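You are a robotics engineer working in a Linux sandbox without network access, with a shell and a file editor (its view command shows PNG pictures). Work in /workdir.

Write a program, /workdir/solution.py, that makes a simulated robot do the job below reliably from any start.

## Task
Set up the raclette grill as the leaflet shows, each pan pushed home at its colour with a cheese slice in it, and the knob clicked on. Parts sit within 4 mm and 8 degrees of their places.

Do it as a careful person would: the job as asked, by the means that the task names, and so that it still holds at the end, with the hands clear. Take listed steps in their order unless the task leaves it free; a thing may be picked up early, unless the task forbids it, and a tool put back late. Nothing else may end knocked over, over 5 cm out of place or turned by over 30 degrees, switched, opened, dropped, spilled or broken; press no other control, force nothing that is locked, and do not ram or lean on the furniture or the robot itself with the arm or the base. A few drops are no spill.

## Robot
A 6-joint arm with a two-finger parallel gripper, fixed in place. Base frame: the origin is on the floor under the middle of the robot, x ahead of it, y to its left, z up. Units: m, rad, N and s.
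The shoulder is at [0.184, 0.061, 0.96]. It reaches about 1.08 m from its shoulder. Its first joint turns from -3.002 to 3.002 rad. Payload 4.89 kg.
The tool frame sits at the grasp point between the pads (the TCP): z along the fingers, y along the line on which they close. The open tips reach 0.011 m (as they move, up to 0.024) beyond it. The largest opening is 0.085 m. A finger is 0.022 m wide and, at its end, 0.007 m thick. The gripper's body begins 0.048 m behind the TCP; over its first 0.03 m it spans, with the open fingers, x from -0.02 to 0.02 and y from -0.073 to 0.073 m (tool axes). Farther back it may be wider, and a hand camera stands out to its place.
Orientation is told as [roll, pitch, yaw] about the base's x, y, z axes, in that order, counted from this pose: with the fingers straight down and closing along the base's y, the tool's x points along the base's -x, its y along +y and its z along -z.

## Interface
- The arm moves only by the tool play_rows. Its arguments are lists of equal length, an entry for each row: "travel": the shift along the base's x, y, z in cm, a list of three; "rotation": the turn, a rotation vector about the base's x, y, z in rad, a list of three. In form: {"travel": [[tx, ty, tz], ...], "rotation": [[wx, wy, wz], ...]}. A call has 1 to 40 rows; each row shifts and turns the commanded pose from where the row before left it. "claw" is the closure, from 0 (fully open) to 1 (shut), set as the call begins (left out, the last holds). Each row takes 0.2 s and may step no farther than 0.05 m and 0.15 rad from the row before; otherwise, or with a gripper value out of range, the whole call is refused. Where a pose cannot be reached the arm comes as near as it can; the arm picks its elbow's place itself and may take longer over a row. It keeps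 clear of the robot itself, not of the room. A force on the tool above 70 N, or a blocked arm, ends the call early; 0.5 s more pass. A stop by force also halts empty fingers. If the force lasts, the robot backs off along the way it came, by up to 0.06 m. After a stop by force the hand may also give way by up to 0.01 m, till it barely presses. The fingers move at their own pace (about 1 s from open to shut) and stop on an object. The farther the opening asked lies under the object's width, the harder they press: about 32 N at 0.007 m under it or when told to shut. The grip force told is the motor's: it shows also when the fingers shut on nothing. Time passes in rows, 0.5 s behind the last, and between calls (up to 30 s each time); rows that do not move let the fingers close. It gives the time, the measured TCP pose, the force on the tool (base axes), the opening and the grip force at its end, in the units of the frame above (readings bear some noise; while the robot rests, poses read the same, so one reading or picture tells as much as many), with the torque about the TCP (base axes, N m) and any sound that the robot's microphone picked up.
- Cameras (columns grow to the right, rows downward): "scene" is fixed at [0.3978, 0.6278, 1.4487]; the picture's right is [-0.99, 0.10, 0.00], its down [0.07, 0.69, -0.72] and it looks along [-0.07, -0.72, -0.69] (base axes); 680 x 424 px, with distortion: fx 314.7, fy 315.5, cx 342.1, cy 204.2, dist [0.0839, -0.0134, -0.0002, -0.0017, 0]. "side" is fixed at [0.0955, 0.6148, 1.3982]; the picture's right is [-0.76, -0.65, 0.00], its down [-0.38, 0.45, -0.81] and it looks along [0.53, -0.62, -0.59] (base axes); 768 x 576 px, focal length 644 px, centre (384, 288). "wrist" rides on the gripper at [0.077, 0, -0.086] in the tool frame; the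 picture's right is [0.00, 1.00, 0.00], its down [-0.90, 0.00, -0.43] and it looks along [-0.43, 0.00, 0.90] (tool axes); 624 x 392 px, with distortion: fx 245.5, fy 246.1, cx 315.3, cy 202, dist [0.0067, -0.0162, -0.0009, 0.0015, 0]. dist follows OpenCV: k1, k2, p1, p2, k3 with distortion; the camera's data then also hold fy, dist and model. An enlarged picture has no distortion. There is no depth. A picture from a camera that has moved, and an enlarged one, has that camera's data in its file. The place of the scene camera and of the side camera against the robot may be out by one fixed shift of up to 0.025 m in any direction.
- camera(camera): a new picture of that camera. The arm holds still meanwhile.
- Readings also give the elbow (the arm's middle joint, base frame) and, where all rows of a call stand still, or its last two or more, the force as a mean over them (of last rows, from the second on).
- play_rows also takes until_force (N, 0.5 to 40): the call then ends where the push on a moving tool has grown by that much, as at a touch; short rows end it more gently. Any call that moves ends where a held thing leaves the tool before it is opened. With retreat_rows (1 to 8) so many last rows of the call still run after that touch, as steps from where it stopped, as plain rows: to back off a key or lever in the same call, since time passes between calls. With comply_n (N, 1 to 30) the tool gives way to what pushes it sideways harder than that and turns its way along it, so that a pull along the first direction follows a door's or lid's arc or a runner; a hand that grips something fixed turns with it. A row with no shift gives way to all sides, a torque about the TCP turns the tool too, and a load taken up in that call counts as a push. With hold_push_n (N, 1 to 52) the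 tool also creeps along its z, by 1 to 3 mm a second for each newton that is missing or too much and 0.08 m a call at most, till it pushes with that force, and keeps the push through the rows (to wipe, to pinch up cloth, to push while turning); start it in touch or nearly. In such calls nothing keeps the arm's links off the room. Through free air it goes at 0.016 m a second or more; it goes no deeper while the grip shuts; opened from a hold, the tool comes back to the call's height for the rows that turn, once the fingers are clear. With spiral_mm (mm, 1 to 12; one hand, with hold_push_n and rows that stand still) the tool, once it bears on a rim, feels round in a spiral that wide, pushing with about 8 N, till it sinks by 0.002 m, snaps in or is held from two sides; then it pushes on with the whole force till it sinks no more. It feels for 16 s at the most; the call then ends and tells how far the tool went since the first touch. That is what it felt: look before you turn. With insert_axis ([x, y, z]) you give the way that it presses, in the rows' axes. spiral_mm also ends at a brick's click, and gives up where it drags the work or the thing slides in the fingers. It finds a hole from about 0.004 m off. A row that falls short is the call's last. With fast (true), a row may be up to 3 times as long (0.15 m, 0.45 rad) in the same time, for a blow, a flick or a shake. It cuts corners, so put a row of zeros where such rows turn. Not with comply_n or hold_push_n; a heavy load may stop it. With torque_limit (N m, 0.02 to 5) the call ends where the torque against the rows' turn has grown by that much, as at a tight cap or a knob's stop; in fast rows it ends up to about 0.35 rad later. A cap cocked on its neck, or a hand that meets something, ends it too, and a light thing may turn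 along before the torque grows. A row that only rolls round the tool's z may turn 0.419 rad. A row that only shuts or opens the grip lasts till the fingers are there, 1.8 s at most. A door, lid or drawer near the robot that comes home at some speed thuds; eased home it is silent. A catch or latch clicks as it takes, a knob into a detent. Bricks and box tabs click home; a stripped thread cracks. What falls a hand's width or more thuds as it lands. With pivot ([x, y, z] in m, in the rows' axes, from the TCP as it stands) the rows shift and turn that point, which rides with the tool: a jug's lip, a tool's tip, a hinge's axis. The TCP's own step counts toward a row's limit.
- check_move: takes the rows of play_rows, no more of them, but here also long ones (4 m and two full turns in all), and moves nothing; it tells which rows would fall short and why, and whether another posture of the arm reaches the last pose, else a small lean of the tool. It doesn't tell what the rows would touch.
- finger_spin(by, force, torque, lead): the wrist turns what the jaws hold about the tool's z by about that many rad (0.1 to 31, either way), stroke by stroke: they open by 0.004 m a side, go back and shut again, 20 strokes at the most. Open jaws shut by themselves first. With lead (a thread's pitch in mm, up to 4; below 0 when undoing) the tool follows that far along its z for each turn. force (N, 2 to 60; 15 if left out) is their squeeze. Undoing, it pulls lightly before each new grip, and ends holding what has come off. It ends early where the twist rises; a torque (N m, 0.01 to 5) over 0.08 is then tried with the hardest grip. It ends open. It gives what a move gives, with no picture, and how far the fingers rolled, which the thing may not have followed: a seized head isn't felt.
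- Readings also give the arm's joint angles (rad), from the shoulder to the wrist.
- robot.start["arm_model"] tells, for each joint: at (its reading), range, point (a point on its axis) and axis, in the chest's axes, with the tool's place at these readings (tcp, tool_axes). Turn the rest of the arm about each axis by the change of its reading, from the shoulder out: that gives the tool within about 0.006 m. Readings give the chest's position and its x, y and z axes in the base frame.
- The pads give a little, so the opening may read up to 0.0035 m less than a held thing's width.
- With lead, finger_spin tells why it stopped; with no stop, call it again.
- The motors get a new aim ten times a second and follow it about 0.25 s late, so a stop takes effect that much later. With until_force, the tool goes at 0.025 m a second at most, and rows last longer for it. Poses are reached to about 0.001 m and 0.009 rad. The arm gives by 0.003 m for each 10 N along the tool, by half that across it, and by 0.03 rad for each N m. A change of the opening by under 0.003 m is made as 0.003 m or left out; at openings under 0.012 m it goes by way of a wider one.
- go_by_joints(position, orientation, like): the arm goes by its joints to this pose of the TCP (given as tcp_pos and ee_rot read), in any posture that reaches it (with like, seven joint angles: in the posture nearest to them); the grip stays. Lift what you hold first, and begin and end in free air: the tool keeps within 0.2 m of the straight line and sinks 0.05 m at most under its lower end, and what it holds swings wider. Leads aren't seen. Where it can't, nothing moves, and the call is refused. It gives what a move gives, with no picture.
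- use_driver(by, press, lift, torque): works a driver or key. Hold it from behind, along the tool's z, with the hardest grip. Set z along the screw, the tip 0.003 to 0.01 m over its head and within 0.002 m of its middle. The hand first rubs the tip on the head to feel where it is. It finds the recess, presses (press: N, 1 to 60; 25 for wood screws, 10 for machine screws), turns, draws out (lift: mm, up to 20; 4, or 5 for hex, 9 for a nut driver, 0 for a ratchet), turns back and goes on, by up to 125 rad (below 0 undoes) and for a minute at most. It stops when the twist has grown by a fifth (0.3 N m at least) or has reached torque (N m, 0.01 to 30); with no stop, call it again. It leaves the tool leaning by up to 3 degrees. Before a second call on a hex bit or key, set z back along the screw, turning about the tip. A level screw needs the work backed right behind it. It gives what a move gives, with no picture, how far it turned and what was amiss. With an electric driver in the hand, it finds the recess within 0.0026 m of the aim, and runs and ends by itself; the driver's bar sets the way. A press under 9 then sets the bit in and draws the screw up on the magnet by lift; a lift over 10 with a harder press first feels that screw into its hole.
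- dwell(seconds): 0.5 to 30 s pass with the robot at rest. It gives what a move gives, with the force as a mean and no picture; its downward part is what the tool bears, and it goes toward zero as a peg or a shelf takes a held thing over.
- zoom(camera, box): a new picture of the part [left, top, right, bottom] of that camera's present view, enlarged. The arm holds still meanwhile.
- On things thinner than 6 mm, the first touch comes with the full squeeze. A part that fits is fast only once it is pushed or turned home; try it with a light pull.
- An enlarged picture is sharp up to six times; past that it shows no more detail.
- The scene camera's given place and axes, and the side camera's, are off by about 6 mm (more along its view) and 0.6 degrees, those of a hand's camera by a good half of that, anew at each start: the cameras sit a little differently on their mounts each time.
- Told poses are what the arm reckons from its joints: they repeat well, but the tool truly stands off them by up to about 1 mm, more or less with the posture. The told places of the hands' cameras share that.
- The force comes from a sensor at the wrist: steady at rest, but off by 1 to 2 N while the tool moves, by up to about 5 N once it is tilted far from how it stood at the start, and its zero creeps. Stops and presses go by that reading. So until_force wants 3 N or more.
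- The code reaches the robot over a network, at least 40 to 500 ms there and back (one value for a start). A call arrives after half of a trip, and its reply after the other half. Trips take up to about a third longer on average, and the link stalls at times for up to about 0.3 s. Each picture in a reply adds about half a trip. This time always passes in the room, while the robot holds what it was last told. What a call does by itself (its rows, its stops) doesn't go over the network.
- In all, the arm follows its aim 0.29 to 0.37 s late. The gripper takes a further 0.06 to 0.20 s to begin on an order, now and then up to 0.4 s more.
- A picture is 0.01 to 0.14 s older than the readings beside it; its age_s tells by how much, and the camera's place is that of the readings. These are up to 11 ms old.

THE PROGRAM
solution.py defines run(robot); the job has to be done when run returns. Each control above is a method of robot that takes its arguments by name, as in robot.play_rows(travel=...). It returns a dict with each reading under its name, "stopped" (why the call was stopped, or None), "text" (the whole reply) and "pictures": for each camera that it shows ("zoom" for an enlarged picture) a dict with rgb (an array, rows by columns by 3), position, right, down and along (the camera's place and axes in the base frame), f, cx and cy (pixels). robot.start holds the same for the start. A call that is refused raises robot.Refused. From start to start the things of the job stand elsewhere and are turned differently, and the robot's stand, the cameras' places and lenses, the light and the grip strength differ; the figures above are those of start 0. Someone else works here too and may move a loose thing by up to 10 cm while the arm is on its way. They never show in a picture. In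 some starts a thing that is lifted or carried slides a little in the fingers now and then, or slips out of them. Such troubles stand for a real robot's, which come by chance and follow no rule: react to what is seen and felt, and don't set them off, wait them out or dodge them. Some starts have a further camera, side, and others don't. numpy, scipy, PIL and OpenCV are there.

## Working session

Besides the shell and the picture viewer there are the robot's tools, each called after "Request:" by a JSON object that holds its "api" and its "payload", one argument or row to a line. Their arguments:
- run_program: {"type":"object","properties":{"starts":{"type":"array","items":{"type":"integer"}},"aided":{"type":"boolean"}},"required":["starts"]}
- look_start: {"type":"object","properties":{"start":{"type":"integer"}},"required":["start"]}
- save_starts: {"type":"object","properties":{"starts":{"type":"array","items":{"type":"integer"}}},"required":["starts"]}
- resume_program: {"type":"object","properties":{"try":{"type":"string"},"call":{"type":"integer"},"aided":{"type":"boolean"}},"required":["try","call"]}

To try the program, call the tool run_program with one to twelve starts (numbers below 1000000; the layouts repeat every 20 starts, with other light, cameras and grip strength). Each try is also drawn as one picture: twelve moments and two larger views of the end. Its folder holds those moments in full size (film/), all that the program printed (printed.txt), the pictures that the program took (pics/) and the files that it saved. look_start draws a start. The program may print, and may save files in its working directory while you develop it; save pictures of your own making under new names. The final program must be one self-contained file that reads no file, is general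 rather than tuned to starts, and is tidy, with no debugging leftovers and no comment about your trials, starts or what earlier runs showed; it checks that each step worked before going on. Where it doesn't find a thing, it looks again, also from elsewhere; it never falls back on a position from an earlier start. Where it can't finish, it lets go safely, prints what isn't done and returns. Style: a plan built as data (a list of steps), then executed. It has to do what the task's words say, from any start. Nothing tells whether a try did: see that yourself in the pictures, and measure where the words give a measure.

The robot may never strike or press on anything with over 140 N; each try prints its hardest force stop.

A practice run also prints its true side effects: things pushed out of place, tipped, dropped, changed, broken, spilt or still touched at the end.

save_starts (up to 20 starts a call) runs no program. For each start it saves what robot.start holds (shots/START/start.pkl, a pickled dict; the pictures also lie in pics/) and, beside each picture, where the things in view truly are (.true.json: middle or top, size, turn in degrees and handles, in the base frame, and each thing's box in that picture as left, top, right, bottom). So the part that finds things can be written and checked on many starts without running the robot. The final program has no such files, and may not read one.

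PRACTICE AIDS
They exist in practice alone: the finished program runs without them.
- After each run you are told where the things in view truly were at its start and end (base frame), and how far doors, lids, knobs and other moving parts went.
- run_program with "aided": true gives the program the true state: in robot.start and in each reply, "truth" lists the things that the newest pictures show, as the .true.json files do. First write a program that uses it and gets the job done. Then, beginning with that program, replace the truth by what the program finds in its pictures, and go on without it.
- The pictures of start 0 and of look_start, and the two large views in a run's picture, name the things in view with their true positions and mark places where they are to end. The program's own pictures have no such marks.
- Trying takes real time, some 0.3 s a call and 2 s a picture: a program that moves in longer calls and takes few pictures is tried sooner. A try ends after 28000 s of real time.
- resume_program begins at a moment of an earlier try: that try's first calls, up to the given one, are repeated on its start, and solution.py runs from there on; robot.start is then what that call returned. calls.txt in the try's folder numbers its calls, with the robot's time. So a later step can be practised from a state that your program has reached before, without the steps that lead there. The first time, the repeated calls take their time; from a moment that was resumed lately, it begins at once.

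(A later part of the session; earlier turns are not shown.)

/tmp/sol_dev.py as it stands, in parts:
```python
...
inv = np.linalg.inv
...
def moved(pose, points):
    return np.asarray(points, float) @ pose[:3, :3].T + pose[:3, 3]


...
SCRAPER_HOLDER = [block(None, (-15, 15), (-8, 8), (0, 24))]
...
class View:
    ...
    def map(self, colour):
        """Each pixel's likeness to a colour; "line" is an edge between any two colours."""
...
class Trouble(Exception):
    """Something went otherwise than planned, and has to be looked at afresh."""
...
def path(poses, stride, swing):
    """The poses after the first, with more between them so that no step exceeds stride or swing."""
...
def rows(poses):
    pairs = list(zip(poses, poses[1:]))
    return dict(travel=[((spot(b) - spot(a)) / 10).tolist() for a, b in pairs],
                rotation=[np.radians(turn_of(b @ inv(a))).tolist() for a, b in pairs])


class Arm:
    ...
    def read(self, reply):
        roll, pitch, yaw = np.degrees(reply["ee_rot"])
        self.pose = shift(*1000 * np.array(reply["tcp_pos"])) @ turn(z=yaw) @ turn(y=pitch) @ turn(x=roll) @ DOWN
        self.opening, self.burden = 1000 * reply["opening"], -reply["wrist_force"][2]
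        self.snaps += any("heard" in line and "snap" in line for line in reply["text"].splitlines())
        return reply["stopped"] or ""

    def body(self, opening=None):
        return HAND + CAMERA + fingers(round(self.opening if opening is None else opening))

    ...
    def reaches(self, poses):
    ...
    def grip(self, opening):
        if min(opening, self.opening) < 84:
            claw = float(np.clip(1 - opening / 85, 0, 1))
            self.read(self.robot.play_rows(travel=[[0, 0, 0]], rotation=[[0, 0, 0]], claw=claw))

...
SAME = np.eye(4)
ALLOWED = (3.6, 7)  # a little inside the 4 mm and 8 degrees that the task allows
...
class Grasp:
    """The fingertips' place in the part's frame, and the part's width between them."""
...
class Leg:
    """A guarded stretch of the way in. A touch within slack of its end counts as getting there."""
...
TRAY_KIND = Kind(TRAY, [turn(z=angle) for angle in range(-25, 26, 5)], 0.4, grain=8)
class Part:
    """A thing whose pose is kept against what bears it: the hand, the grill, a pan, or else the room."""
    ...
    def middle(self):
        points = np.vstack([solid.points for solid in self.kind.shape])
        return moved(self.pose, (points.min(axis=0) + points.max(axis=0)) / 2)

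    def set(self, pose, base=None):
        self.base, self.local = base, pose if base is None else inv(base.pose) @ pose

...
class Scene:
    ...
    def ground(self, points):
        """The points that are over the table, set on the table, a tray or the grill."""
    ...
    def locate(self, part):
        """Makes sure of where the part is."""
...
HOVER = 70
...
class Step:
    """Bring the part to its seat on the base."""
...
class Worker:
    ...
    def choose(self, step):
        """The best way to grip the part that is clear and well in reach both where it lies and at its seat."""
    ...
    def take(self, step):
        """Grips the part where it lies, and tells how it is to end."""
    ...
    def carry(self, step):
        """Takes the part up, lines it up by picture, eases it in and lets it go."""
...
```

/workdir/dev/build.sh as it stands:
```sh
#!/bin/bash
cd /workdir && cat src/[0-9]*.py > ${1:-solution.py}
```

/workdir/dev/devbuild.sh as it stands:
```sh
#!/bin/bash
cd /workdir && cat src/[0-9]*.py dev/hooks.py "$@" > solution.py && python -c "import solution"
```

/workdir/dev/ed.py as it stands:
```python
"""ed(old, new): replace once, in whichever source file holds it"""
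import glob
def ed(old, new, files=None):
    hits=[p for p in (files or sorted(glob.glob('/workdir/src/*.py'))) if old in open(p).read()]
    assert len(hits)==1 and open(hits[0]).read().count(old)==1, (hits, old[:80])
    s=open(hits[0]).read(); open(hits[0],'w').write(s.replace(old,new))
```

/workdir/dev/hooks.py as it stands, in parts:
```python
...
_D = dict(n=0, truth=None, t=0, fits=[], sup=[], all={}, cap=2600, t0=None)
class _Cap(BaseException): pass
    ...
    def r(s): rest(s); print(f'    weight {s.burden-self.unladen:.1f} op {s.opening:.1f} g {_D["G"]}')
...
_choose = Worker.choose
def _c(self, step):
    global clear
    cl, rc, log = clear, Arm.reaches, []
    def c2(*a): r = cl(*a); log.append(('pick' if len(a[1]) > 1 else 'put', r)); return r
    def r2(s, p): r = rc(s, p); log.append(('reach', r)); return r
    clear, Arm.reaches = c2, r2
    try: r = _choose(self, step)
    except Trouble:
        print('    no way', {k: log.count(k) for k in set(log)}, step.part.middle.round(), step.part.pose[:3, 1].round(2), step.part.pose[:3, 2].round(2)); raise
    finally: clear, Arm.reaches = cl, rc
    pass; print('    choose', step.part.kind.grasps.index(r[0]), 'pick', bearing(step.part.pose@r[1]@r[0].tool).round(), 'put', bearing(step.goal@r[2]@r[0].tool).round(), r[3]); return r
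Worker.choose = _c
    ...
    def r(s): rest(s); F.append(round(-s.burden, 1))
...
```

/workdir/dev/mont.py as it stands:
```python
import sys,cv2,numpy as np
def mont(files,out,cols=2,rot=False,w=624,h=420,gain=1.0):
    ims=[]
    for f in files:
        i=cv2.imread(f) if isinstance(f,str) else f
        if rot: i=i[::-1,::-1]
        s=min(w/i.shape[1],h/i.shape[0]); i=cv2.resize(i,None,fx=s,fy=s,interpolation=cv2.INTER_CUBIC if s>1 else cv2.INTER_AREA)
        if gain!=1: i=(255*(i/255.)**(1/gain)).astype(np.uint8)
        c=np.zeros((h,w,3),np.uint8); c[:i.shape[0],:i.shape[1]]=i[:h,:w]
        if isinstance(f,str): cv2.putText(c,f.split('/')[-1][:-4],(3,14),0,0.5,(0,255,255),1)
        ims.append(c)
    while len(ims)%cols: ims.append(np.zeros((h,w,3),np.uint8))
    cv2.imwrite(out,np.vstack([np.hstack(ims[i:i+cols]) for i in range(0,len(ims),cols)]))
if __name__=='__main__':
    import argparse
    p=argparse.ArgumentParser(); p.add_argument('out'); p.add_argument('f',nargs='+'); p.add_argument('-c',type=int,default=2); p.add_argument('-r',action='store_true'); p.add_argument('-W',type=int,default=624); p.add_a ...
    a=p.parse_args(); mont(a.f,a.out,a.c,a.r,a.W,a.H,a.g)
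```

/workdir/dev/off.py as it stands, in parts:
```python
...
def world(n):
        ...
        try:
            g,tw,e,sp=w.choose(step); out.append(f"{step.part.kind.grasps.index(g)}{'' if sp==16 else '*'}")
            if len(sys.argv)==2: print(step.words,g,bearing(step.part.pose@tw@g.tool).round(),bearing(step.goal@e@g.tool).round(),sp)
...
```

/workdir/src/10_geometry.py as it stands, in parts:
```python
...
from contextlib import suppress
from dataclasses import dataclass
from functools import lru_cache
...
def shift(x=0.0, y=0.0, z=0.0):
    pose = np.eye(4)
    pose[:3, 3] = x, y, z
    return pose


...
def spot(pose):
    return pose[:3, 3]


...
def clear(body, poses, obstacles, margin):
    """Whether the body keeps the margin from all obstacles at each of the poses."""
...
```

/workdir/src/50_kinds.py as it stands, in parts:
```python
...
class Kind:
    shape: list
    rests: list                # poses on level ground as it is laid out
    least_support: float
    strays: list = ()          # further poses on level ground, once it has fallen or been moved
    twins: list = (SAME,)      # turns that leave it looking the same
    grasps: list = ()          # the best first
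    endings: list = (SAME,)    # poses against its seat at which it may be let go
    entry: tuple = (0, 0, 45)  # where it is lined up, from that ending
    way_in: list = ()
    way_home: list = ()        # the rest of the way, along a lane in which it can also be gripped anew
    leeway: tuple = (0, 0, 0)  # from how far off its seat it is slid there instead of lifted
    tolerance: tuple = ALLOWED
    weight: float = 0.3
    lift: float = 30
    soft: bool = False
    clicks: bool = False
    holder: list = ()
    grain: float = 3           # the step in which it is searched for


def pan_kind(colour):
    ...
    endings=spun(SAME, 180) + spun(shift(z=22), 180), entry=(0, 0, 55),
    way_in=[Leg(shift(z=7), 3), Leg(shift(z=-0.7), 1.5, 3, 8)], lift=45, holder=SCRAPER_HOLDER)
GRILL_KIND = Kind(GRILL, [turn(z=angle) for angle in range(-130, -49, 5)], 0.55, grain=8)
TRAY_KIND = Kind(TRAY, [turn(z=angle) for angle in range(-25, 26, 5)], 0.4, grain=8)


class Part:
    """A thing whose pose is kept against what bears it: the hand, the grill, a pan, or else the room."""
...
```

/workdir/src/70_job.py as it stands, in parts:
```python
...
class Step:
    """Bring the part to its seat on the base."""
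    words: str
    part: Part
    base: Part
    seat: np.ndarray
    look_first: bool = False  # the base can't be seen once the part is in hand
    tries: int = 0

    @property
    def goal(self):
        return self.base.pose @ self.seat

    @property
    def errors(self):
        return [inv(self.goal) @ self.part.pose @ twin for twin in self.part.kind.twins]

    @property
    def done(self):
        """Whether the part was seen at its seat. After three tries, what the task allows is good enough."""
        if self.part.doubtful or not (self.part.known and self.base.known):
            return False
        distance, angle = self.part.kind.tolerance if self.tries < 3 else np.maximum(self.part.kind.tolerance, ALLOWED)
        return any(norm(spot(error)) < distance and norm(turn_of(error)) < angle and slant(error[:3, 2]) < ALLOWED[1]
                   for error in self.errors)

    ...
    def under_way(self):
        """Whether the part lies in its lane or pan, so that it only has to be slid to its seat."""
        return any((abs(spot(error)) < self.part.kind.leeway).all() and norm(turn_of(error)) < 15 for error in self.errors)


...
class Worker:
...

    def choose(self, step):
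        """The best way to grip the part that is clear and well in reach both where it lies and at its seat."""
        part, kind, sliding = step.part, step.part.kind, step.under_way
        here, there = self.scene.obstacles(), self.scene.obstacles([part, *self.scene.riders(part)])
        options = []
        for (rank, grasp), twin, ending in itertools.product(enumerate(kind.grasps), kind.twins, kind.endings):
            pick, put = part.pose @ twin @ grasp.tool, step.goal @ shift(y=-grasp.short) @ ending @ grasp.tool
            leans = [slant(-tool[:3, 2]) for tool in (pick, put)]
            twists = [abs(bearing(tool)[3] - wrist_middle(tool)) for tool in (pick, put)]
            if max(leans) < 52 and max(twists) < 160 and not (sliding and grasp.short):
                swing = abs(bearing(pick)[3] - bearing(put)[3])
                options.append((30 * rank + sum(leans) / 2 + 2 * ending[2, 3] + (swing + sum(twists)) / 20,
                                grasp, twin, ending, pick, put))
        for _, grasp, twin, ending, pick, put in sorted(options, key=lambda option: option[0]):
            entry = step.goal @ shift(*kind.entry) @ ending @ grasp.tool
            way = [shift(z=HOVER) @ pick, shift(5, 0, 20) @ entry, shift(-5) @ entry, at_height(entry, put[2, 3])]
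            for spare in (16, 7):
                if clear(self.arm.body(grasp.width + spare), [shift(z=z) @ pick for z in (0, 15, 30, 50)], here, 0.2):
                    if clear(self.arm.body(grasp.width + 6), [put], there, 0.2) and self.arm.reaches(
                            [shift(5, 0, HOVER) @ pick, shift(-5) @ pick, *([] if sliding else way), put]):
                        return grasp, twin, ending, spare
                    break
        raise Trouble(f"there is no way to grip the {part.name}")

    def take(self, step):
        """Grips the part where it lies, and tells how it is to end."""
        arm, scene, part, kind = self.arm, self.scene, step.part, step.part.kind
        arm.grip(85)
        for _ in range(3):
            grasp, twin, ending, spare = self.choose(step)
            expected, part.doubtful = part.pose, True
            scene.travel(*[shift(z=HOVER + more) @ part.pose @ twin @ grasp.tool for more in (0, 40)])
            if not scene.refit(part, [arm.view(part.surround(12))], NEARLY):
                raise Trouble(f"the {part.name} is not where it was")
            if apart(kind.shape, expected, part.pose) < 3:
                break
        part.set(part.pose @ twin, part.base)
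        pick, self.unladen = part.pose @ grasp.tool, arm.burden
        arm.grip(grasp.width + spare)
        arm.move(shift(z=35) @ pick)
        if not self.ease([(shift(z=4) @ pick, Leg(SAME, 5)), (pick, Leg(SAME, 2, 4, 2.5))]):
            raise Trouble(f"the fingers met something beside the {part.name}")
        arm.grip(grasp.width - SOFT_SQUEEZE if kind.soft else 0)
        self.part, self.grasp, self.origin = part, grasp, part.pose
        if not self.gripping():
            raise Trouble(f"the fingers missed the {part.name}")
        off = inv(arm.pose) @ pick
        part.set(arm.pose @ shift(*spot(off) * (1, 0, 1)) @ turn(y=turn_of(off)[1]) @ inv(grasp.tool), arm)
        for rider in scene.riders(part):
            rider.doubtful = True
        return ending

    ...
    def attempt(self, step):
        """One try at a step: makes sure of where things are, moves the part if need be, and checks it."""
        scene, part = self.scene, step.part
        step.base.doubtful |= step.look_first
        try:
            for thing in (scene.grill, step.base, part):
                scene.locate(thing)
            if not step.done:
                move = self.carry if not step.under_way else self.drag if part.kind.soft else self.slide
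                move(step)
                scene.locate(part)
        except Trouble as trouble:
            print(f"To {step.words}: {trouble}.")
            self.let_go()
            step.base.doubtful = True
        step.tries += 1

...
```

```bash
cd /workdir; head -30 src/10_geometry.py; cd dev; cat > /tmp/e1.py <<'EOF'
from ed import ed
ed("from dataclasses import dataclass", "from dataclasses import dataclass, replace")
ed('''    grain: float = 3           # the step in which it is searched for
''','''    grain: float = 3           # the step in which it is searched for
    aside: "Kind" = None       # how it is laid on a tray, where it lies so that it can't be gripped for its seat
''')
ed('''lift=45, holder=SCRAPER_HOLDER)
''','''lift=45, holder=SCRAPER_HOLDER)
SCRAPER_KIND.aside = replace(
    SCRAPER_KIND, endings=[SAME], entry=(0, 45, 0), way_in=[Leg(shift(y=6), 5), Leg(SAME, 1.5, 3, 6)],
    grasps=[Grasp((0, y, z), 90 * side, lean * side, width) for y, lean in ((-1.5, 90), (1, 72), (1, 108))
            for z, width in ((70, 12), (100, 12), (35, 20.4)) for side in (1, -1)])
''')
ed('''    tries: int = 0

    @property
    def goal(self):''','''    aside: bool = False       # the seat is only a place from which to grip the part anew
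    tries: int = 0

    @property
    def kind(self):
        return self.part.kind.aside if self.aside else self.part.kind

    @property
    def goal(self):''')
ed('''        """Whether the part was seen at its seat. After three tries, what the task allows is good enough."""''',
   '''        """Whether the part was seen at its seat. Once more can't well be done, what the task allows is good enough."""''')
ed('''        distance, angle = self.part.kind.tolerance if self.tries < 3 else np.maximum(self.part.kind.tolerance, ALLOWED)
''','''        strict = self.tries < 3 and self.base.base is None
        distance, angle = self.kind.tolerance if strict else np.maximum(self.kind.tolerance, ALLOWED)
''')
ed('''(abs(spot(error)) < self.part.kind.leeway).all()''','''(abs(spot(error)) < self.kind.leeway).all()''')
ed('''    def choose(self, step):
        """The best way to grip the part that is clear and well in reach both where it lies and at its seat."""
        part, kind, sliding = step.part, step.part.kind, step.under_way
''','''    def choose(self, step, pose):
        """The best way, if any, to grip the part that is clear and well in reach both at the pose and at its seat."""
        part, kind, sliding = step.part, step.kind, step.under_way
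''')
ed("pick, put = part.pose @ twin @ grasp.tool,", "pick, put = pose @ twin @ grasp.tool,")
ed('''                    if clear(self.arm.body(grasp.width + 6), [put], there, 0.2) and self.arm.reaches(
                            [shift(5, 0, HOVER) @ pick, shift(-5) @ pick, *([] if sliding else way), put]):
                        return grasp, twin, ending, spare
                    break
        raise Trouble(f"there is no way to grip the {part.name}")
''','''                    if (clear(self.arm.body(grasp.width + 6), [put], there, 0.2)
                            and clear(self.arm.body(grasp.width), [entry] * (not sliding), there, 3) and self.arm.reaches(
                            [shift(5, 0, HOVER) @ pick, shift(-5) @ pick, *([] if sliding else way), put])):
                        return grasp, twin, ending, spare
                    break
        return None

    def detour(self, step):
        """A step that lays the part on a free spot of a tray, where it can be gripped for its seat."""
        part, obstacles = step.part, self.scene.obstacles([step.part])
        for y, pose, rest in itertools.product((0, 50, -50), self.scene.trays, part.kind.strays[::5]):
            tray = Part("tray", TRAY_KIND)
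            tray.set(pose)
            aside = Step(step.words, part, tray, shift(0, y, 6) @ rest, aside=True)
            if (clear(part.kind.shape, [shift(z=7) @ aside.goal], obstacles, 6)
                    and self.choose(aside, part.pose) and self.choose(step, aside.goal)):
                return aside
        raise Trouble(f"there is no way to grip the {part.name}")
''')
ed('''        arm, scene, part, kind = self.arm, self.scene, step.part, step.part.kind
        arm.grip(85)
        for _ in range(3):
            grasp, twin, ending, spare = self.choose(step)
''','''        arm, scene, part, kind = self.arm, self.scene, step.part, step.kind
        arm.grip(85)
        for _ in range(3):
            if not (choice := self.choose(step, part.pose)):
                raise Trouble(f"there is no way to grip the {part.name}")
            grasp, twin, ending, spare = choice
''')
ed('''        arm, scene, part, kind = self.arm, self.scene, step.part, step.part.kind
        ending = self.take(step)
''','''        arm, scene, part, kind = self.arm, self.scene, step.part, step.kind
        ending = self.take(step)
''')
ed('''                move = self.carry if not step.under_way else self.drag if part.kind.soft else self.slide
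''','''                if part.kind.aside and not self.choose(step, part.pose):
                    self.carry(self.detour(step))
                    scene.locate(part)
                move = self.carry if not step.under_way else self.drag if part.kind.soft else self.slide
''')
H=['/workdir/dev/hooks.py']
ed("def _c(self, step):","def _c(self, step, pose):",H)
ed("""    try: r = _choose(self, step)
    except Trouble:
        print('    no way', {k: log.count(k) for k in set(log)}, step.part.middle.round(), step.part.pose[:3, 1].round(2), step.part.pose[:3, 2].round(2)); raise
    finally: clear, Arm.reaches = cl, rc
    pass; print('    choose', step.part.kind.grasps.index(r[0]),""","""    try: r = _choose(self, step, pose)
    finally: clear, Arm.reaches = cl, rc
    who = _sys._getframe(1).f_code.co_name
    if who == 'detour':
        _D['det'] = _D.get('det', 0)+1
        if not r and _D['det'] <= 2: print('    detour no way', step.aside, {k: log.count(k) for k in set(log)})
        return r
    if not r: _D['det'] = 0; print('    no way', {k: log.count(k) for k in set(log)}, step.part.middle.round(), step.part.pose[:3, 1].round(2), step.part.pose[:3, 2].round(2)); return r
    if who == 'attempt': return r
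    pass; print('    choose' + ' ASIDE'*step.aside, step.kind.grasps.index(r[0]),""",H)
EOF
PYTHONPATH=/workdir/dev python /tmp/e1.py
cat > x7.py <<'EOF'

# experiment: plates and scrapers only, every scraper dropped once
_D['cap'] = 3500
_mp = make_plan
def make_plan(g, c):
    P = _mp(g, c)
    for s in P[:8]: s.tries = 99
    P[10].tries = 99
    return P
_X = dict(rng=None, seen=[])
_travel = Scene.travel
def _tr(self, *targets):
    load = [p for p in self.parts if p.base is self.arm]
    if _X['rng'] is None: _X['rng'] = np.random.default_rng(int(self.arm.lens['rgb'].sum()))
    if load and _sys._getframe(1).f_code.co_name == 'carry' and load[0].name == 'scraper' and load[0] not in _X['seen']:
        _X['seen'].append(load[0])
        way = next(filter(None, map(self.route, targets))); st = path([self.arm.pose]+way, 25, 6); n = _X['rng'].integers(1, len(st))
        self.arm.read(self.arm.robot.play_rows(**rows(([self.arm.pose]+st[:n])[:41]))); op = self.arm.opening
        self.arm.grip(op+8); self.arm.grip(0)
        print('    DROP', load[0].name, n, '/', len(st), load[0].middle.round())
        if not self.arm.still_holds(): raise Trouble('it slipped out of the fingers')
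    return _travel(self, *targets)
Scene.travel = _tr
EOF
sed -i 's/w.choose(step)/w.choose(step, step.part.pose)/' off.py; cd ..; dev/devbuild.sh dev/x7.py; grep -n "def clear" -A14 src/10_geometry.py
```

```text
"""Sets up the raclette grill as its leaflet shows.

Every part is found by fitting its outline in pictures of the wrist camera, looked at again in
the fingers, eased into its place under a force guard, and checked there by picture.
Lengths are in mm and angles in degrees; a pose is a 4 x 4 matrix.
"""
import copy
import itertools
from contextlib import suppress
from dataclasses import dataclass
from functools import lru_cache

import cv2
import numpy as np
from scipy.spatial import ConvexHull
from scipy.spatial.transform import Rotation

inv = np.linalg.inv
norm = np.linalg.norm


# ---------------------------------------------------------------- poses and solids

def shift(x=0.0, y=0.0, z=0.0):
    pose = np.eye(4)
    pose[:3, 3] = x, y, z
    return pose


def turn(x=0.0, y=0.0, z=0.0):
124:def clear(body, poses, obstacles, margin):
125-    """Whether the body keeps the margin from all obstacles at each of the poses."""
126-    middles, radii = np.array([o.middle for o in obstacles]), np.array([o.radius for o in obstacles])
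127-    for pose, solid in itertools.product(poses, body):
128-        solid = solid.at(pose)
129-        near = np.flatnonzero(norm(middles - solid.middle, axis=1) < radii + solid.radius + margin)
130-        if any(solid.gap(obstacles[i]) < margin for i in near):
131-            return False
132-    return True
133-
134-
```

```bash
cd /workdir/dev; export OMP_NUM_THREADS=1; cat t.py | head -20; ls ../shots | head -50 | tr '\n' ' '; cat > /tmp/o1.py <<'EOF'
from off import *
import time
rng=np.random.default_rng(0)
for n in (1,4,6,7):
    sc,plan=world(n); w=Worker(sc); out=[]
    for step in plan[:12]:
        if step.part.known:
            c=w.choose(step,step.part.pose); out.append(step.part.kind.grasps.index(c[0]) if c else 'NONE')
            step.part.set(step.goal,step.base)
    print(n,out)
    step=plan[12]; part=step.part; res=[]
    while len(res)<25:
        p=moved(sc.table,(rng.uniform(-250,400),rng.uniform(-120,120),0)); g=sc.ground(p[None])[0]
        pose=shift(*g)@part.kind.strays[rng.integers(60)]
        if not clear(part.kind.shape,[shift(z=1)@pose],sc.obstacles([part]),0.2): continue
        part.set(pose); t=time.process_time()
        if w.choose(step,pose): r='D'
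        else:
            try: w.detour(step); r='R'
            except Trouble: r='X'; print('  X',moved(inv(sc.grill.pose),part.middle).round(),pose[:3,2].round(1))
        res.append(f"{r}{time.process_time()-t:.0f}")
    print(' '.join(res))
EOF
PYTHONPATH=$PYTHONPATH:/workdir/dev timeout 550 python /tmp/o1.py
```

```text
import sys,pickle,glob,importlib.util,subprocess,numpy as np,cv2
import os; subprocess.run(['/workdir/dev/build.sh',f'/tmp/sol_{os.getpid()}.tmp']); os.replace(f'/tmp/sol_{os.getpid()}.tmp','/tmp/sol_dev.py'); sys.dont_write_bytecode=True; cv2.setNumThreads(1)
sys.path.insert(0,'/tmp'); sys.path.insert(0,'/workdir/dev')
import sol_dev as S
from sol_dev import *
from mont import mont
np.set_printoptions(precision=2,suppress=True,linewidth=200)
def loadv(f,mount=None):
    d=pickle.load(open(f,'rb')); T=shift(*1000*np.array(d['tcp'])); T[:3,:3]=d['R']; pic=d['pic']
    if 'dist' in pic and np.any(pic['dist']):
        K=np.array([[pic['f'],0,pic['cx']],[0,pic['fy'],pic['cy']],[0,0,1]]); K2=K.copy(); K2[1,1]=pic['f']
        pic=dict(pic,rgb=cv2.undistort(pic['rgb'],K,np.array(pic['dist']),None,K2))
    v=View(pic,T,d.get('opening',0.085)*1000,np.eye(4) if mount is None else mount); v.raw=pic['rgb']; v.name=f; v.truth=d.get('truth'); return v
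def draw(v,items,scale=2,g=1.2):
    im=cv2.resize((255*(v.raw[:,:,::-1]/255.)**(1/g)).astype(np.uint8),None,fx=scale,fy=scale,interpolation=cv2.INTER_CUBIC)
    for shape,T,*c in items:
        for s in shape:
            P=moved(T,s.points)
            if moved(inv(v.camera),P)[:,2].min()<5: continue
            h=cv2.convexHull(np.float32((v.project(P)+0.5)*scale-0.5))
0 1 10 11 12 13 14 15 16 17 18 19 2 3 4 5 6 7 8 9 1 [0, 0, 0, 0, 0, 0, 0, 0, 0, 0, 0, 0]
  X [192. -49.   4.] [-1.  0.  0.]
R0 D0 R0 R0 D0 D0 D0 D0 D0 X1 D0 R0 R0 D0 R0 D0 D0 D0 D0 R0 D0 D0 R0 D0 R0
4 [0, 0, 0, 0, 0, 0, 0, 0, 0, 0, 0, 0]
  X [128. -99.   4.] [-0.2  1.   0. ]
  X [403.  17.  10.] [-1.  -0.1  0. ]
  X [ 21. -92.   4.] [ 0.6 -0.8  0. ]
  X [100.  83.   4.] [0. 1. 0.]
R0 D0 R0 D0 R0 R0 R0 D0 R0 D0 X2 X1 D0 R0 R0 D0 R0 R0 D0 R0 R0 X2 X2 R0 D0
6 [0, 0, 0, 0, 0, 0, 0, 0, 0, 0, 0, 0]
  X [-79. -79.   4.] [0.2 1.  0. ]
  X [-126.   84.    4.] [-0.3 -1.   0. ]
R0 D0 D0 D0 D0 D0 R0 R0 R0 D0 D0 D0 X2 D0 D0 R0 R0 R0 D0 X2 R0 R0 D0 D0 R0
7 [0, 0, 0, 0, 0, 0, 0, 0, 0, 0, 0, 0]
  X [-65. -89.   4.] [0.2 1.  0. ]
  X [45. 76.  4.] [-0.1 -1.   0. ]
  X [-61.  80.   4.] [ 0.2 -1.   0. ]
D0 R0 D0 D0 X2 D0 D0 R0 D0 D0 D0 D0 D0 X2 D0 R0 R0 D0 D0 R0 D0 D0 R0 X2 D0
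```

Request:
{"api": "run_program", "payload": {
  "starts": [80,81,82,84,85,86,87,88]
}}

```text
start 80: the program ran to its end; ended at 1105 s after 685 calls; force stops 0; side effects: none; picture: runs/026_start80/film.png
truly, at the start (base frame, m): raclette grill middle [0.597, -0.009, 0.784], turned -89.0 degrees; red raclette pan middle [0.48, 0.275, 0.755], turned 0.0 degrees; yellow raclette pan middle [0.559, 0.275, 0.755], turned 0.0 degrees; green raclette pan middle [0.638, 0.274, 0.755], turned 0.0 degrees; blue raclette pan middle [0.717, 0.274, 0.755], turned 0.0 degrees; raclette slice middle [0.493, 0.397, 0.771], turned -90.0 degrees; raclette slice middle [0.703, 0.397, 0.771], turned -90.0 degrees; raclette slice middle [0.563, 0.397, 0.771], turned -90.0 degrees; raclette slice middle [0.633, 0.397, 0.771], turned -90.0 degrees; ribbed plate middle [0.648, -0.3, 0.76], turned -90.0 degrees; pancake plate middle [0.511, -0.3, 0.76], turned -90.0 degrees; cheese scraper middle [0.661, -0.423, 0.802], turned -90.0 degrees; cheese scraper middle [0.605, -0.423, 0.802], turned -90.0 degrees; cheese scraper middle [0.549, -0.423, 0.802], turned -90.0 degrees; cheese scraper middle [0.493, -0.423, 0.802], turned -90.0 degrees; heat knob middle [0.723, -0.42, 0.756], turned -90.0 degrees
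truly, at the end (base frame, m): raclette grill middle [0.596, -0.009, 0.784], turned -89.0 degrees; red raclette pan middle [0.48, 0.275, 0.755], turned 0.0 degrees; yellow raclette pan middle [0.559, 0.275, 0.755], turned 0.0 degrees; green raclette pan middle [0.638, 0.274, 0.755], turned 0.0 degrees; blue raclette pan middle [0.717, 0.274, 0.755], turned 0.0 degrees; raclette slice middle [0.493, 0.397, 0.771], turned -90.0 degrees; raclette slice middle [0.703, 0.397, 0.771], turned -90.0 degrees; raclette slice middle [0.563, 0.397, 0.771], turned -90.0 degrees; raclette slice middle [0.633, 0.397, 0.771], turned -90.0 degrees; ribbed plate middle [0.596, 0.06, 0.828], turned -89.0 degrees; pancake plate middle [0.599, -0.079, 0.828], turned -89.0 degrees; cheese scraper middle [0.552, 0.144, 0.836], turned 1.0 degrees; cheese scraper middle [0.58, 0.146, 0.836], turned 1.0 degrees; cheese scraper middle [0.607, 0.147, 0.836], turned 1.0 degrees; cheese scraper middle [0.633, 0.148, 0.836], turned 1.0 degrees; heat knob middle [0.721, -0.374, 0.756], turned -72.0 degrees

start 81: the program ran to its end; ended at 1181 s after 655 calls; force stops 0; side effects: none; picture: runs/026_start81/film.png
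truly, at the start (base frame, m): raclette grill middle [0.468, 0.044, 0.784], turned -88.0 degrees; red raclette pan middle [0.379, 0.325, 0.755], turned 0.0 degrees; yellow raclette pan middle [0.458, 0.325, 0.755], turned 0.0 degrees; green raclette pan middle [0.537, 0.325, 0.755], turned 0.0 degrees; blue raclette pan middle [0.616, 0.325, 0.755], turned 0.0 degrees; raclette slice middle [0.393, 0.447, 0.771], turned -90.0 degrees; raclette slice middle [0.603, 0.447, 0.771], turned -90.0 degrees; raclette slice middle [0.463, 0.447, 0.771], turned -90.0 degrees; raclette slice middle [0.533, 0.447, 0.771], turned -90.0 degrees; ribbed plate middle [0.548, -0.25, 0.76], turned -90.0 degrees; pancake plate middle [0.411, -0.25, 0.76], turned -90.0 degrees; cheese scraper middle [0.562, -0.373, 0.802], turned -90.0 degrees; cheese scraper middle [0.506, -0.373, 0.802], turned -90.0 degrees; cheese scraper middle [0.45, -0.373, 0.802], turned -90.0 degrees; cheese scraper middle [0.394, -0.373, 0.802], turned -90.0 degrees; heat knob middle [0.623, -0.37, 0.756], turned -90.0 degrees
truly, at the end (base frame, m): raclette grill middle [0.468, 0.044, 0.784], turned -88.0 degrees; red raclette pan middle [0.379, 0.325, 0.755], turned 0.0 degrees; yellow raclette pan middle [0.458, 0.325, 0.755], turned 0.0 degrees; green raclette pan middle [0.537, 0.325, 0.755], turned 0.0 degrees; blue raclette pan middle [0.616, 0.325, 0.755], turned 0.0 degrees; raclette slice middle [0.393, 0.447, 0.771], turned -90.0 degrees; raclette slice middle [0.603, 0.447, 0.771], turned -90.0 degrees; raclette slice middle [0.463, 0.447, 0.771], turned -90.0 degrees; raclette slice middle [0.533, 0.447, 0.771], turned -90.0 degrees; ribbed plate middle [0.466, 0.115, 0.828], turned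 -88.0 degrees; pancake plate middle [0.471, -0.024, 0.828], turned -88.0 degrees; cheese scraper middle [0.422, 0.198, 0.836], turned 2.0 degrees; cheese scraper middle [0.448, 0.199, 0.836], turned 3.0 degrees; cheese scraper middle [0.475, 0.198, 0.836], turned 2.0 degrees; cheese scraper middle [0.502, 0.201, 0.836], turned 2.0 degrees; heat knob middle [0.624, -0.37, 0.756], turned -90.0 degrees

start 82: the program ran to its end; ended at 1676 s after 1017 calls; force stops 0; side effects: raclette scraper2 on the floor; picture: runs/026_start82/film.png
truly, at the start (base frame, m): raclette grill middle [0.481, 0.147, 0.784], turned -89.0 degrees; red raclette pan middle [0.379, 0.425, 0.755], turned 0.0 degrees; yellow raclette pan middle [0.458, 0.425, 0.755], turned 0.0 degrees; green raclette pan middle [0.537, 0.425, 0.755], turned 0.0 degrees; blue raclette pan middle [0.616, 0.425, 0.755], turned 0.0 degrees; raclette slice middle [0.393, 0.547, 0.771], turned -90.0 degrees; raclette slice middle [0.603, 0.547, 0.771], turned -90.0 degrees; raclette slice middle [0.463, 0.547, 0.771], turned -90.0 degrees; raclette slice middle [0.533, 0.547, 0.771], turned -90.0 degrees; ribbed plate middle [0.548, -0.15, 0.76], turned -90.0 degrees; pancake plate middle [0.411, -0.15, 0.76], turned -90.0 degrees; cheese scraper middle [0.562, -0.273, 0.802], turned -90.0 degrees; cheese scraper middle [0.506, -0.273, 0.802], turned -90.0 degrees; cheese scraper middle [0.45, -0.273, 0.802], turned -90.0 degrees; cheese scraper middle [0.394, -0.273, 0.802], turned -90.0 degrees; heat knob middle [0.623, -0.27, 0.756], turned -90.0 degrees
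truly, at the end (base frame, m): raclette grill middle [0.481, 0.147, 0.784], turned -89.0 degrees; red raclette pan middle [0.379, 0.425, 0.755], turned 0.0 degrees; yellow raclette pan middle [0.458, 0.425, 0.755], turned 0.0 degrees; green raclette pan middle [0.537, 0.425, 0.755], turned 0.0 degrees; blue raclette pan middle [0.616, 0.425, 0.755], turned 0.0 degrees; raclette slice middle [0.393, 0.547, 0.771], turned -90.0 degrees; raclette slice middle [0.603, 0.547, 0.771], turned -90.0 degrees; raclette slice middle [0.463, 0.547, 0.771], turned -90.0 degrees; raclette slice middle [0.533, 0.547, 0.771], turned -90.0 degrees; ribbed plate middle [0.48, 0.217, 0.828], turned -89.0 degrees; pancake plate middle [0.484, 0.077, 0.828], turned -89.0 degrees; cheese scraper middle [0.398, 0.324, 0.743], turned 100.0 degrees; cheese scraper middle [0.492, 0.303, 0.836], turned 1.0 degrees; cheese scraper middle [-0.321, 0.562, 0.009], turned 119.0 degrees; cheese scraper middle [0.517, 0.301, 0.836], turned 1.0 degrees; heat knob middle [0.623, -0.264, 0.756], turned -89.0 degrees

start 84: the program ran to its end; ended at 1466 s after 929 calls; force stops 0; side effects: raclette scraper2 on the floor; picture: runs/026_start84/film.png
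truly, at the start (base frame, m): raclette grill middle [0.617, 0.047, 0.784], turned -85.0 degrees; red raclette pan middle [0.529, 0.325, 0.755], turned 0.0 degrees; yellow raclette pan middle [0.608, 0.325, 0.755], turned 0.0 degrees; green raclette pan middle [0.687, 0.325, 0.755], turned 0.0 degrees; blue raclette pan middle [0.766, 0.325, 0.755], turned 0.0 degrees; raclette slice middle [0.543, 0.447, 0.771], turned -90.0 degrees; raclette slice middle [0.753, 0.447, 0.771], turned -90.0 degrees; raclette slice middle [0.613, 0.447, 0.771], turned -90.0 degrees; raclette slice middle [0.683, 0.447, 0.771], turned -90.0 degrees; ribbed plate middle [0.716, -0.288, 0.76], turned 11.0 degrees; pancake plate middle [0.558, -0.261, 0.76], turned -89.0 degrees; cheese scraper middle [0.712, -0.38, 0.802], turned -89.0 degrees; cheese scraper middle [0.656, -0.381, 0.802], turned -89.0 degrees; cheese scraper middle [0.6, -0.383, 0.802], turned -89.0 degrees; cheese scraper middle [0.544, -0.384, 0.802], turned -89.0 degrees; heat knob middle [0.773, -0.375, 0.756], turned -89.0 degrees
truly, at the end (base frame, m): raclette grill middle [0.617, 0.047, 0.784], turned -85.0 degrees; red raclette pan middle [0.529, 0.325, 0.755], turned 0.0 degrees; yellow raclette pan middle [0.608, 0.325, 0.755], turned 0.0 degrees; green raclette pan middle [0.687, 0.325, 0.755], turned 0.0 degrees; blue raclette pan middle [0.766, 0.325, 0.755], turned 0.0 degrees; raclette slice middle [0.543, 0.447, 0.771], turned -90.0 degrees; raclette slice middle [0.753, 0.447, 0.771], turned -90.0 degrees; raclette slice middle [0.613, 0.447, 0.771], turned -90.0 degrees; raclette slice middle [0.683, 0.447, 0.771], turned -90.0 degrees; ribbed plate middle [0.611, 0.116, 0.828], turned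 -85.0 degrees; pancake plate middle [0.624, -0.021, 0.828], turned -85.0 degrees; cheese scraper middle [0.59, 0.2, 0.836], turned 5.0 degrees; cheese scraper middle [0.615, 0.204, 0.836], turned 5.0 degrees; cheese scraper middle [0.63, -0.112, 0.003], turned 76.0 degrees; cheese scraper middle [0.61, -0.134, 0.749], turned -1.0 degrees; heat knob middle [0.773, -0.376, 0.756], turned -89.0 degrees

start 85: the program ran to its end; ended at 1955 s after 1316 calls; force stops 0; side effects: none; picture: runs/026_start85/film.png
truly, at the start (base frame, m): raclette grill middle [0.647, 0.099, 0.784], turned -90.0 degrees; red raclette pan middle [0.529, 0.375, 0.755], turned 0.0 degrees; yellow raclette pan middle [0.608, 0.375, 0.755], turned 0.0 degrees; green raclette pan middle [0.687, 0.375, 0.755], turned 0.0 degrees; blue raclette pan middle [0.766, 0.375, 0.755], turned 0.0 degrees; raclette slice middle [0.543, 0.497, 0.771], turned -90.0 degrees; raclette slice middle [0.753, 0.497, 0.771], turned -90.0 degrees; raclette slice middle [0.613, 0.497, 0.771], turned -90.0 degrees; raclette slice middle [0.683, 0.497, 0.771], turned -90.0 degrees; ribbed plate middle [0.697, -0.2, 0.76], turned -89.0 degrees; pancake plate middle [0.56, -0.202, 0.76], turned -89.0 degrees; cheese scraper middle [0.712, -0.323, 0.802], turned -89.0 degrees; cheese scraper middle [0.656, -0.324, 0.802], turned -89.0 degrees; cheese scraper middle [0.6, -0.324, 0.802], turned -89.0 degrees; cheese scraper middle [0.544, -0.325, 0.802], turned -89.0 degrees; heat knob middle [0.773, -0.32, 0.756], turned -89.0 degrees
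truly, at the end (base frame, m): raclette grill middle [0.647, 0.099, 0.784], turned -90.0 degrees; red raclette pan middle [0.529, 0.375, 0.755], turned 0.0 degrees; yellow raclette pan middle [0.608, 0.375, 0.755], turned 0.0 degrees; green raclette pan middle [0.687, 0.375, 0.755], turned 0.0 degrees; blue raclette pan middle [0.766, 0.375, 0.755], turned 0.0 degrees; raclette slice middle [0.543, 0.497, 0.771], turned -90.0 degrees; raclette slice middle [0.753, 0.497, 0.771], turned -90.0 degrees; raclette slice middle [0.613, 0.497, 0.771], turned -90.0 degrees; raclette slice middle [0.683, 0.497, 0.771], turned -90.0 degrees; ribbed plate middle [0.648, 0.169, 0.828], turned -91.0 degrees; pancake plate middle [0.647, 0.029, 0.828], turned -91.0 degrees; cheese scraper middle [0.655, 0.203, 0.825], turned -13.0 degrees; cheese scraper middle [0.635, 0.255, 0.836], turned 0.0 degrees; cheese scraper middle [0.746, -0.02, 0.743], turned -11.0 degrees; cheese scraper middle [0.689, 0.255, 0.836], turned 0.0 degrees; heat knob middle [0.771, -0.32, 0.756], turned -90.0 degrees

start 86: the program ran to its end; ended at 1768 s after 1415 calls; force stops 0; side effects: none; picture: runs/026_start86/film.png
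truly, at the start (base frame, m): raclette grill middle [0.676, 0.043, 0.784], turned -89.0 degrees; red raclette pan middle [0.58, 0.325, 0.755], turned 0.0 degrees; yellow raclette pan middle [0.659, 0.324, 0.755], turned 0.0 degrees; green raclette pan middle [0.738, 0.324, 0.755], turned 0.0 degrees; blue raclette pan middle [0.817, 0.324, 0.755], turned 0.0 degrees; raclette slice middle [0.593, 0.447, 0.771], turned -90.0 degrees; raclette slice middle [0.803, 0.447, 0.771], turned -90.0 degrees; raclette slice middle [0.663, 0.447, 0.771], turned -90.0 degrees; raclette slice middle [0.733, 0.447, 0.771], turned -90.0 degrees; ribbed plate middle [0.748, -0.25, 0.76], turned -90.0 degrees; pancake plate middle [0.611, -0.25, 0.76], turned -90.0 degrees; cheese scraper middle [0.762, -0.373, 0.802], turned -90.0 degrees; cheese scraper middle [0.706, -0.373, 0.802], turned -90.0 degrees; cheese scraper middle [0.65, -0.373, 0.802], turned -90.0 degrees; cheese scraper middle [0.594, -0.373, 0.802], turned -90.0 degrees; heat knob middle [0.823, -0.37, 0.756], turned -90.0 degrees
truly, at the end (base frame, m): raclette grill middle [0.676, 0.043, 0.784], turned -89.0 degrees; red raclette pan middle [0.58, 0.325, 0.755], turned 0.0 degrees; yellow raclette pan middle [0.659, 0.324, 0.755], turned 0.0 degrees; green raclette pan middle [0.738, 0.324, 0.755], turned 0.0 degrees; blue raclette pan middle [0.817, 0.324, 0.755], turned 0.0 degrees; raclette slice middle [0.593, 0.447, 0.771], turned -90.0 degrees; raclette slice middle [0.803, 0.447, 0.771], turned -90.0 degrees; raclette slice middle [0.663, 0.447, 0.771], turned -90.0 degrees; raclette slice middle [0.733, 0.447, 0.771], turned -90.0 degrees; ribbed plate middle [0.675, 0.114, 0.828], turned -89.0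 degrees; pancake plate middle [0.678, -0.026, 0.828], turned -89.0 degrees; cheese scraper middle [0.633, 0.198, 0.836], turned 1.0 degrees; cheese scraper middle [0.66, 0.196, 0.836], turned -179.0 degrees; cheese scraper middle [0.697, -0.284, 0.749], turned 86.0 degrees; cheese scraper middle [0.713, 0.199, 0.836], turned 1.0 degrees; heat knob middle [0.822, -0.37, 0.756], turned -90.0 degrees

start 87: the program ran to its end; ended at 1148 s after 623 calls; force stops 0; side effects: none; picture: runs/026_start87/film.png
truly, at the start (base frame, m): raclette grill middle [0.553, 0.19, 0.784], turned -90.0 degrees; red raclette pan middle [0.428, 0.461, 0.755], turned 0.0 degrees; yellow raclette pan middle [0.507, 0.461, 0.755], turned 0.0 degrees; green raclette pan middle [0.586, 0.462, 0.755], turned 0.0 degrees; blue raclette pan middle [0.665, 0.462, 0.755], turned 0.0 degrees; raclette slice middle [0.441, 0.583, 0.771], turned -90.0 degrees; raclette slice middle [0.651, 0.584, 0.771], turned -90.0 degrees; raclette slice middle [0.511, 0.584, 0.771], turned -90.0 degrees; raclette slice middle [0.581, 0.584, 0.771], turned -90.0 degrees; ribbed plate middle [0.593, -0.112, 0.76], turned -88.0 degrees; pancake plate middle [0.456, -0.117, 0.76], turned -88.0 degrees; cheese scraper middle [0.612, -0.234, 0.802], turned -88.0 degrees; cheese scraper middle [0.556, -0.236, 0.802], turned -88.0 degrees; cheese scraper middle [0.5, -0.239, 0.802], turned -88.0 degrees; cheese scraper middle [0.444, -0.241, 0.802], turned -88.0 degrees; heat knob middle [0.677, -0.243, 0.756], turned -2.0 degrees
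truly, at the end (base frame, m): raclette grill middle [0.553, 0.19, 0.784], turned -90.0 degrees; red raclette pan middle [0.428, 0.461, 0.755], turned 0.0 degrees; yellow raclette pan middle [0.507, 0.461, 0.755], turned 0.0 degrees; green raclette pan middle [0.586, 0.462, 0.755], turned 0.0 degrees; blue raclette pan middle [0.665, 0.462, 0.755], turned 0.0 degrees; raclette slice middle [0.441, 0.583, 0.771], turned -90.0 degrees; raclette slice middle [0.651, 0.584, 0.771], turned -90.0 degrees; raclette slice middle [0.511, 0.584, 0.771], turned -90.0 degrees; raclette slice middle [0.581, 0.584, 0.771], turned -90.0 degrees; ribbed plate middle [0.554, 0.261, 0.828], turned -90.0 degrees; pancake plate middle [0.554, 0.12, 0.828], turned -90.0 degrees; cheese scraper middle [0.513, 0.346, 0.836], turned 0.0 degrees; cheese scraper middle [0.539, 0.345, 0.836], turned 180.0 degrees; cheese scraper middle [0.566, 0.344, 0.836], turned 0.0 degrees; cheese scraper middle [0.4, -0.194, 0.759], turned 2.0 degrees; heat knob middle [0.675, -0.244, 0.756], turned -3.0 degrees

start 88: the program ran to its end; ended at 1011 s after 617 calls; force stops 0; side effects: none; picture: runs/026_start88/film.png
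truly, at the start (base frame, m): raclette grill middle [0.551, 0.196, 0.784], turned -84.0 degrees; red raclette pan middle [0.479, 0.475, 0.755], turned 0.0 degrees; yellow raclette pan middle [0.558, 0.475, 0.755], turned 0.0 degrees; green raclette pan middle [0.637, 0.475, 0.755], turned 0.0 degrees; blue raclette pan middle [0.716, 0.475, 0.755], turned 0.0 degrees; raclette slice middle [0.493, 0.597, 0.771], turned -90.0 degrees; raclette slice middle [0.703, 0.597, 0.771], turned -90.0 degrees; raclette slice middle [0.563, 0.597, 0.771], turned -90.0 degrees; raclette slice middle [0.633, 0.597, 0.771], turned -90.0 degrees; ribbed plate middle [0.648, -0.1, 0.76], turned -90.0 degrees; pancake plate middle [0.511, -0.1, 0.76], turned -90.0 degrees; cheese scraper middle [0.662, -0.223, 0.802], turned -90.0 degrees; cheese scraper middle [0.606, -0.223, 0.802], turned -90.0 degrees; cheese scraper middle [0.55, -0.223, 0.802], turned -90.0 degrees; cheese scraper middle [0.494, -0.223, 0.802], turned -90.0 degrees; heat knob middle [0.723, -0.22, 0.756], turned -90.0 degrees
truly, at the end (base frame, m): raclette grill middle [0.551, 0.196, 0.784], turned -84.0 degrees; red raclette pan middle [0.479, 0.475, 0.755], turned 0.0 degrees; yellow raclette pan middle [0.558, 0.475, 0.755], turned 0.0 degrees; green raclette pan middle [0.637, 0.475, 0.755], turned 0.0 degrees; blue raclette pan middle [0.716, 0.475, 0.755], turned 0.0 degrees; raclette slice middle [0.493, 0.597, 0.771], turned -90.0 degrees; raclette slice middle [0.703, 0.597, 0.771], turned -90.0 degrees; raclette slice middle [0.563, 0.597, 0.771], turned -90.0 degrees; raclette slice middle [0.633, 0.597, 0.771], turned -90.0 degrees; ribbed plate middle [0.544, 0.267, 0.828], turned -84.0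 degrees; pancake plate middle [0.559, 0.127, 0.828], turned -84.0 degrees; cheese scraper middle [0.495, 0.345, 0.836], turned -174.0 degrees; cheese scraper middle [0.521, 0.35, 0.836], turned 6.0 degrees; cheese scraper middle [0.548, 0.351, 0.836], turned 6.0 degrees; cheese scraper middle [0.456, -0.125, 0.752], turned -11.0 degrees; heat knob middle [0.722, -0.22, 0.756], turned -90.0 degrees
```

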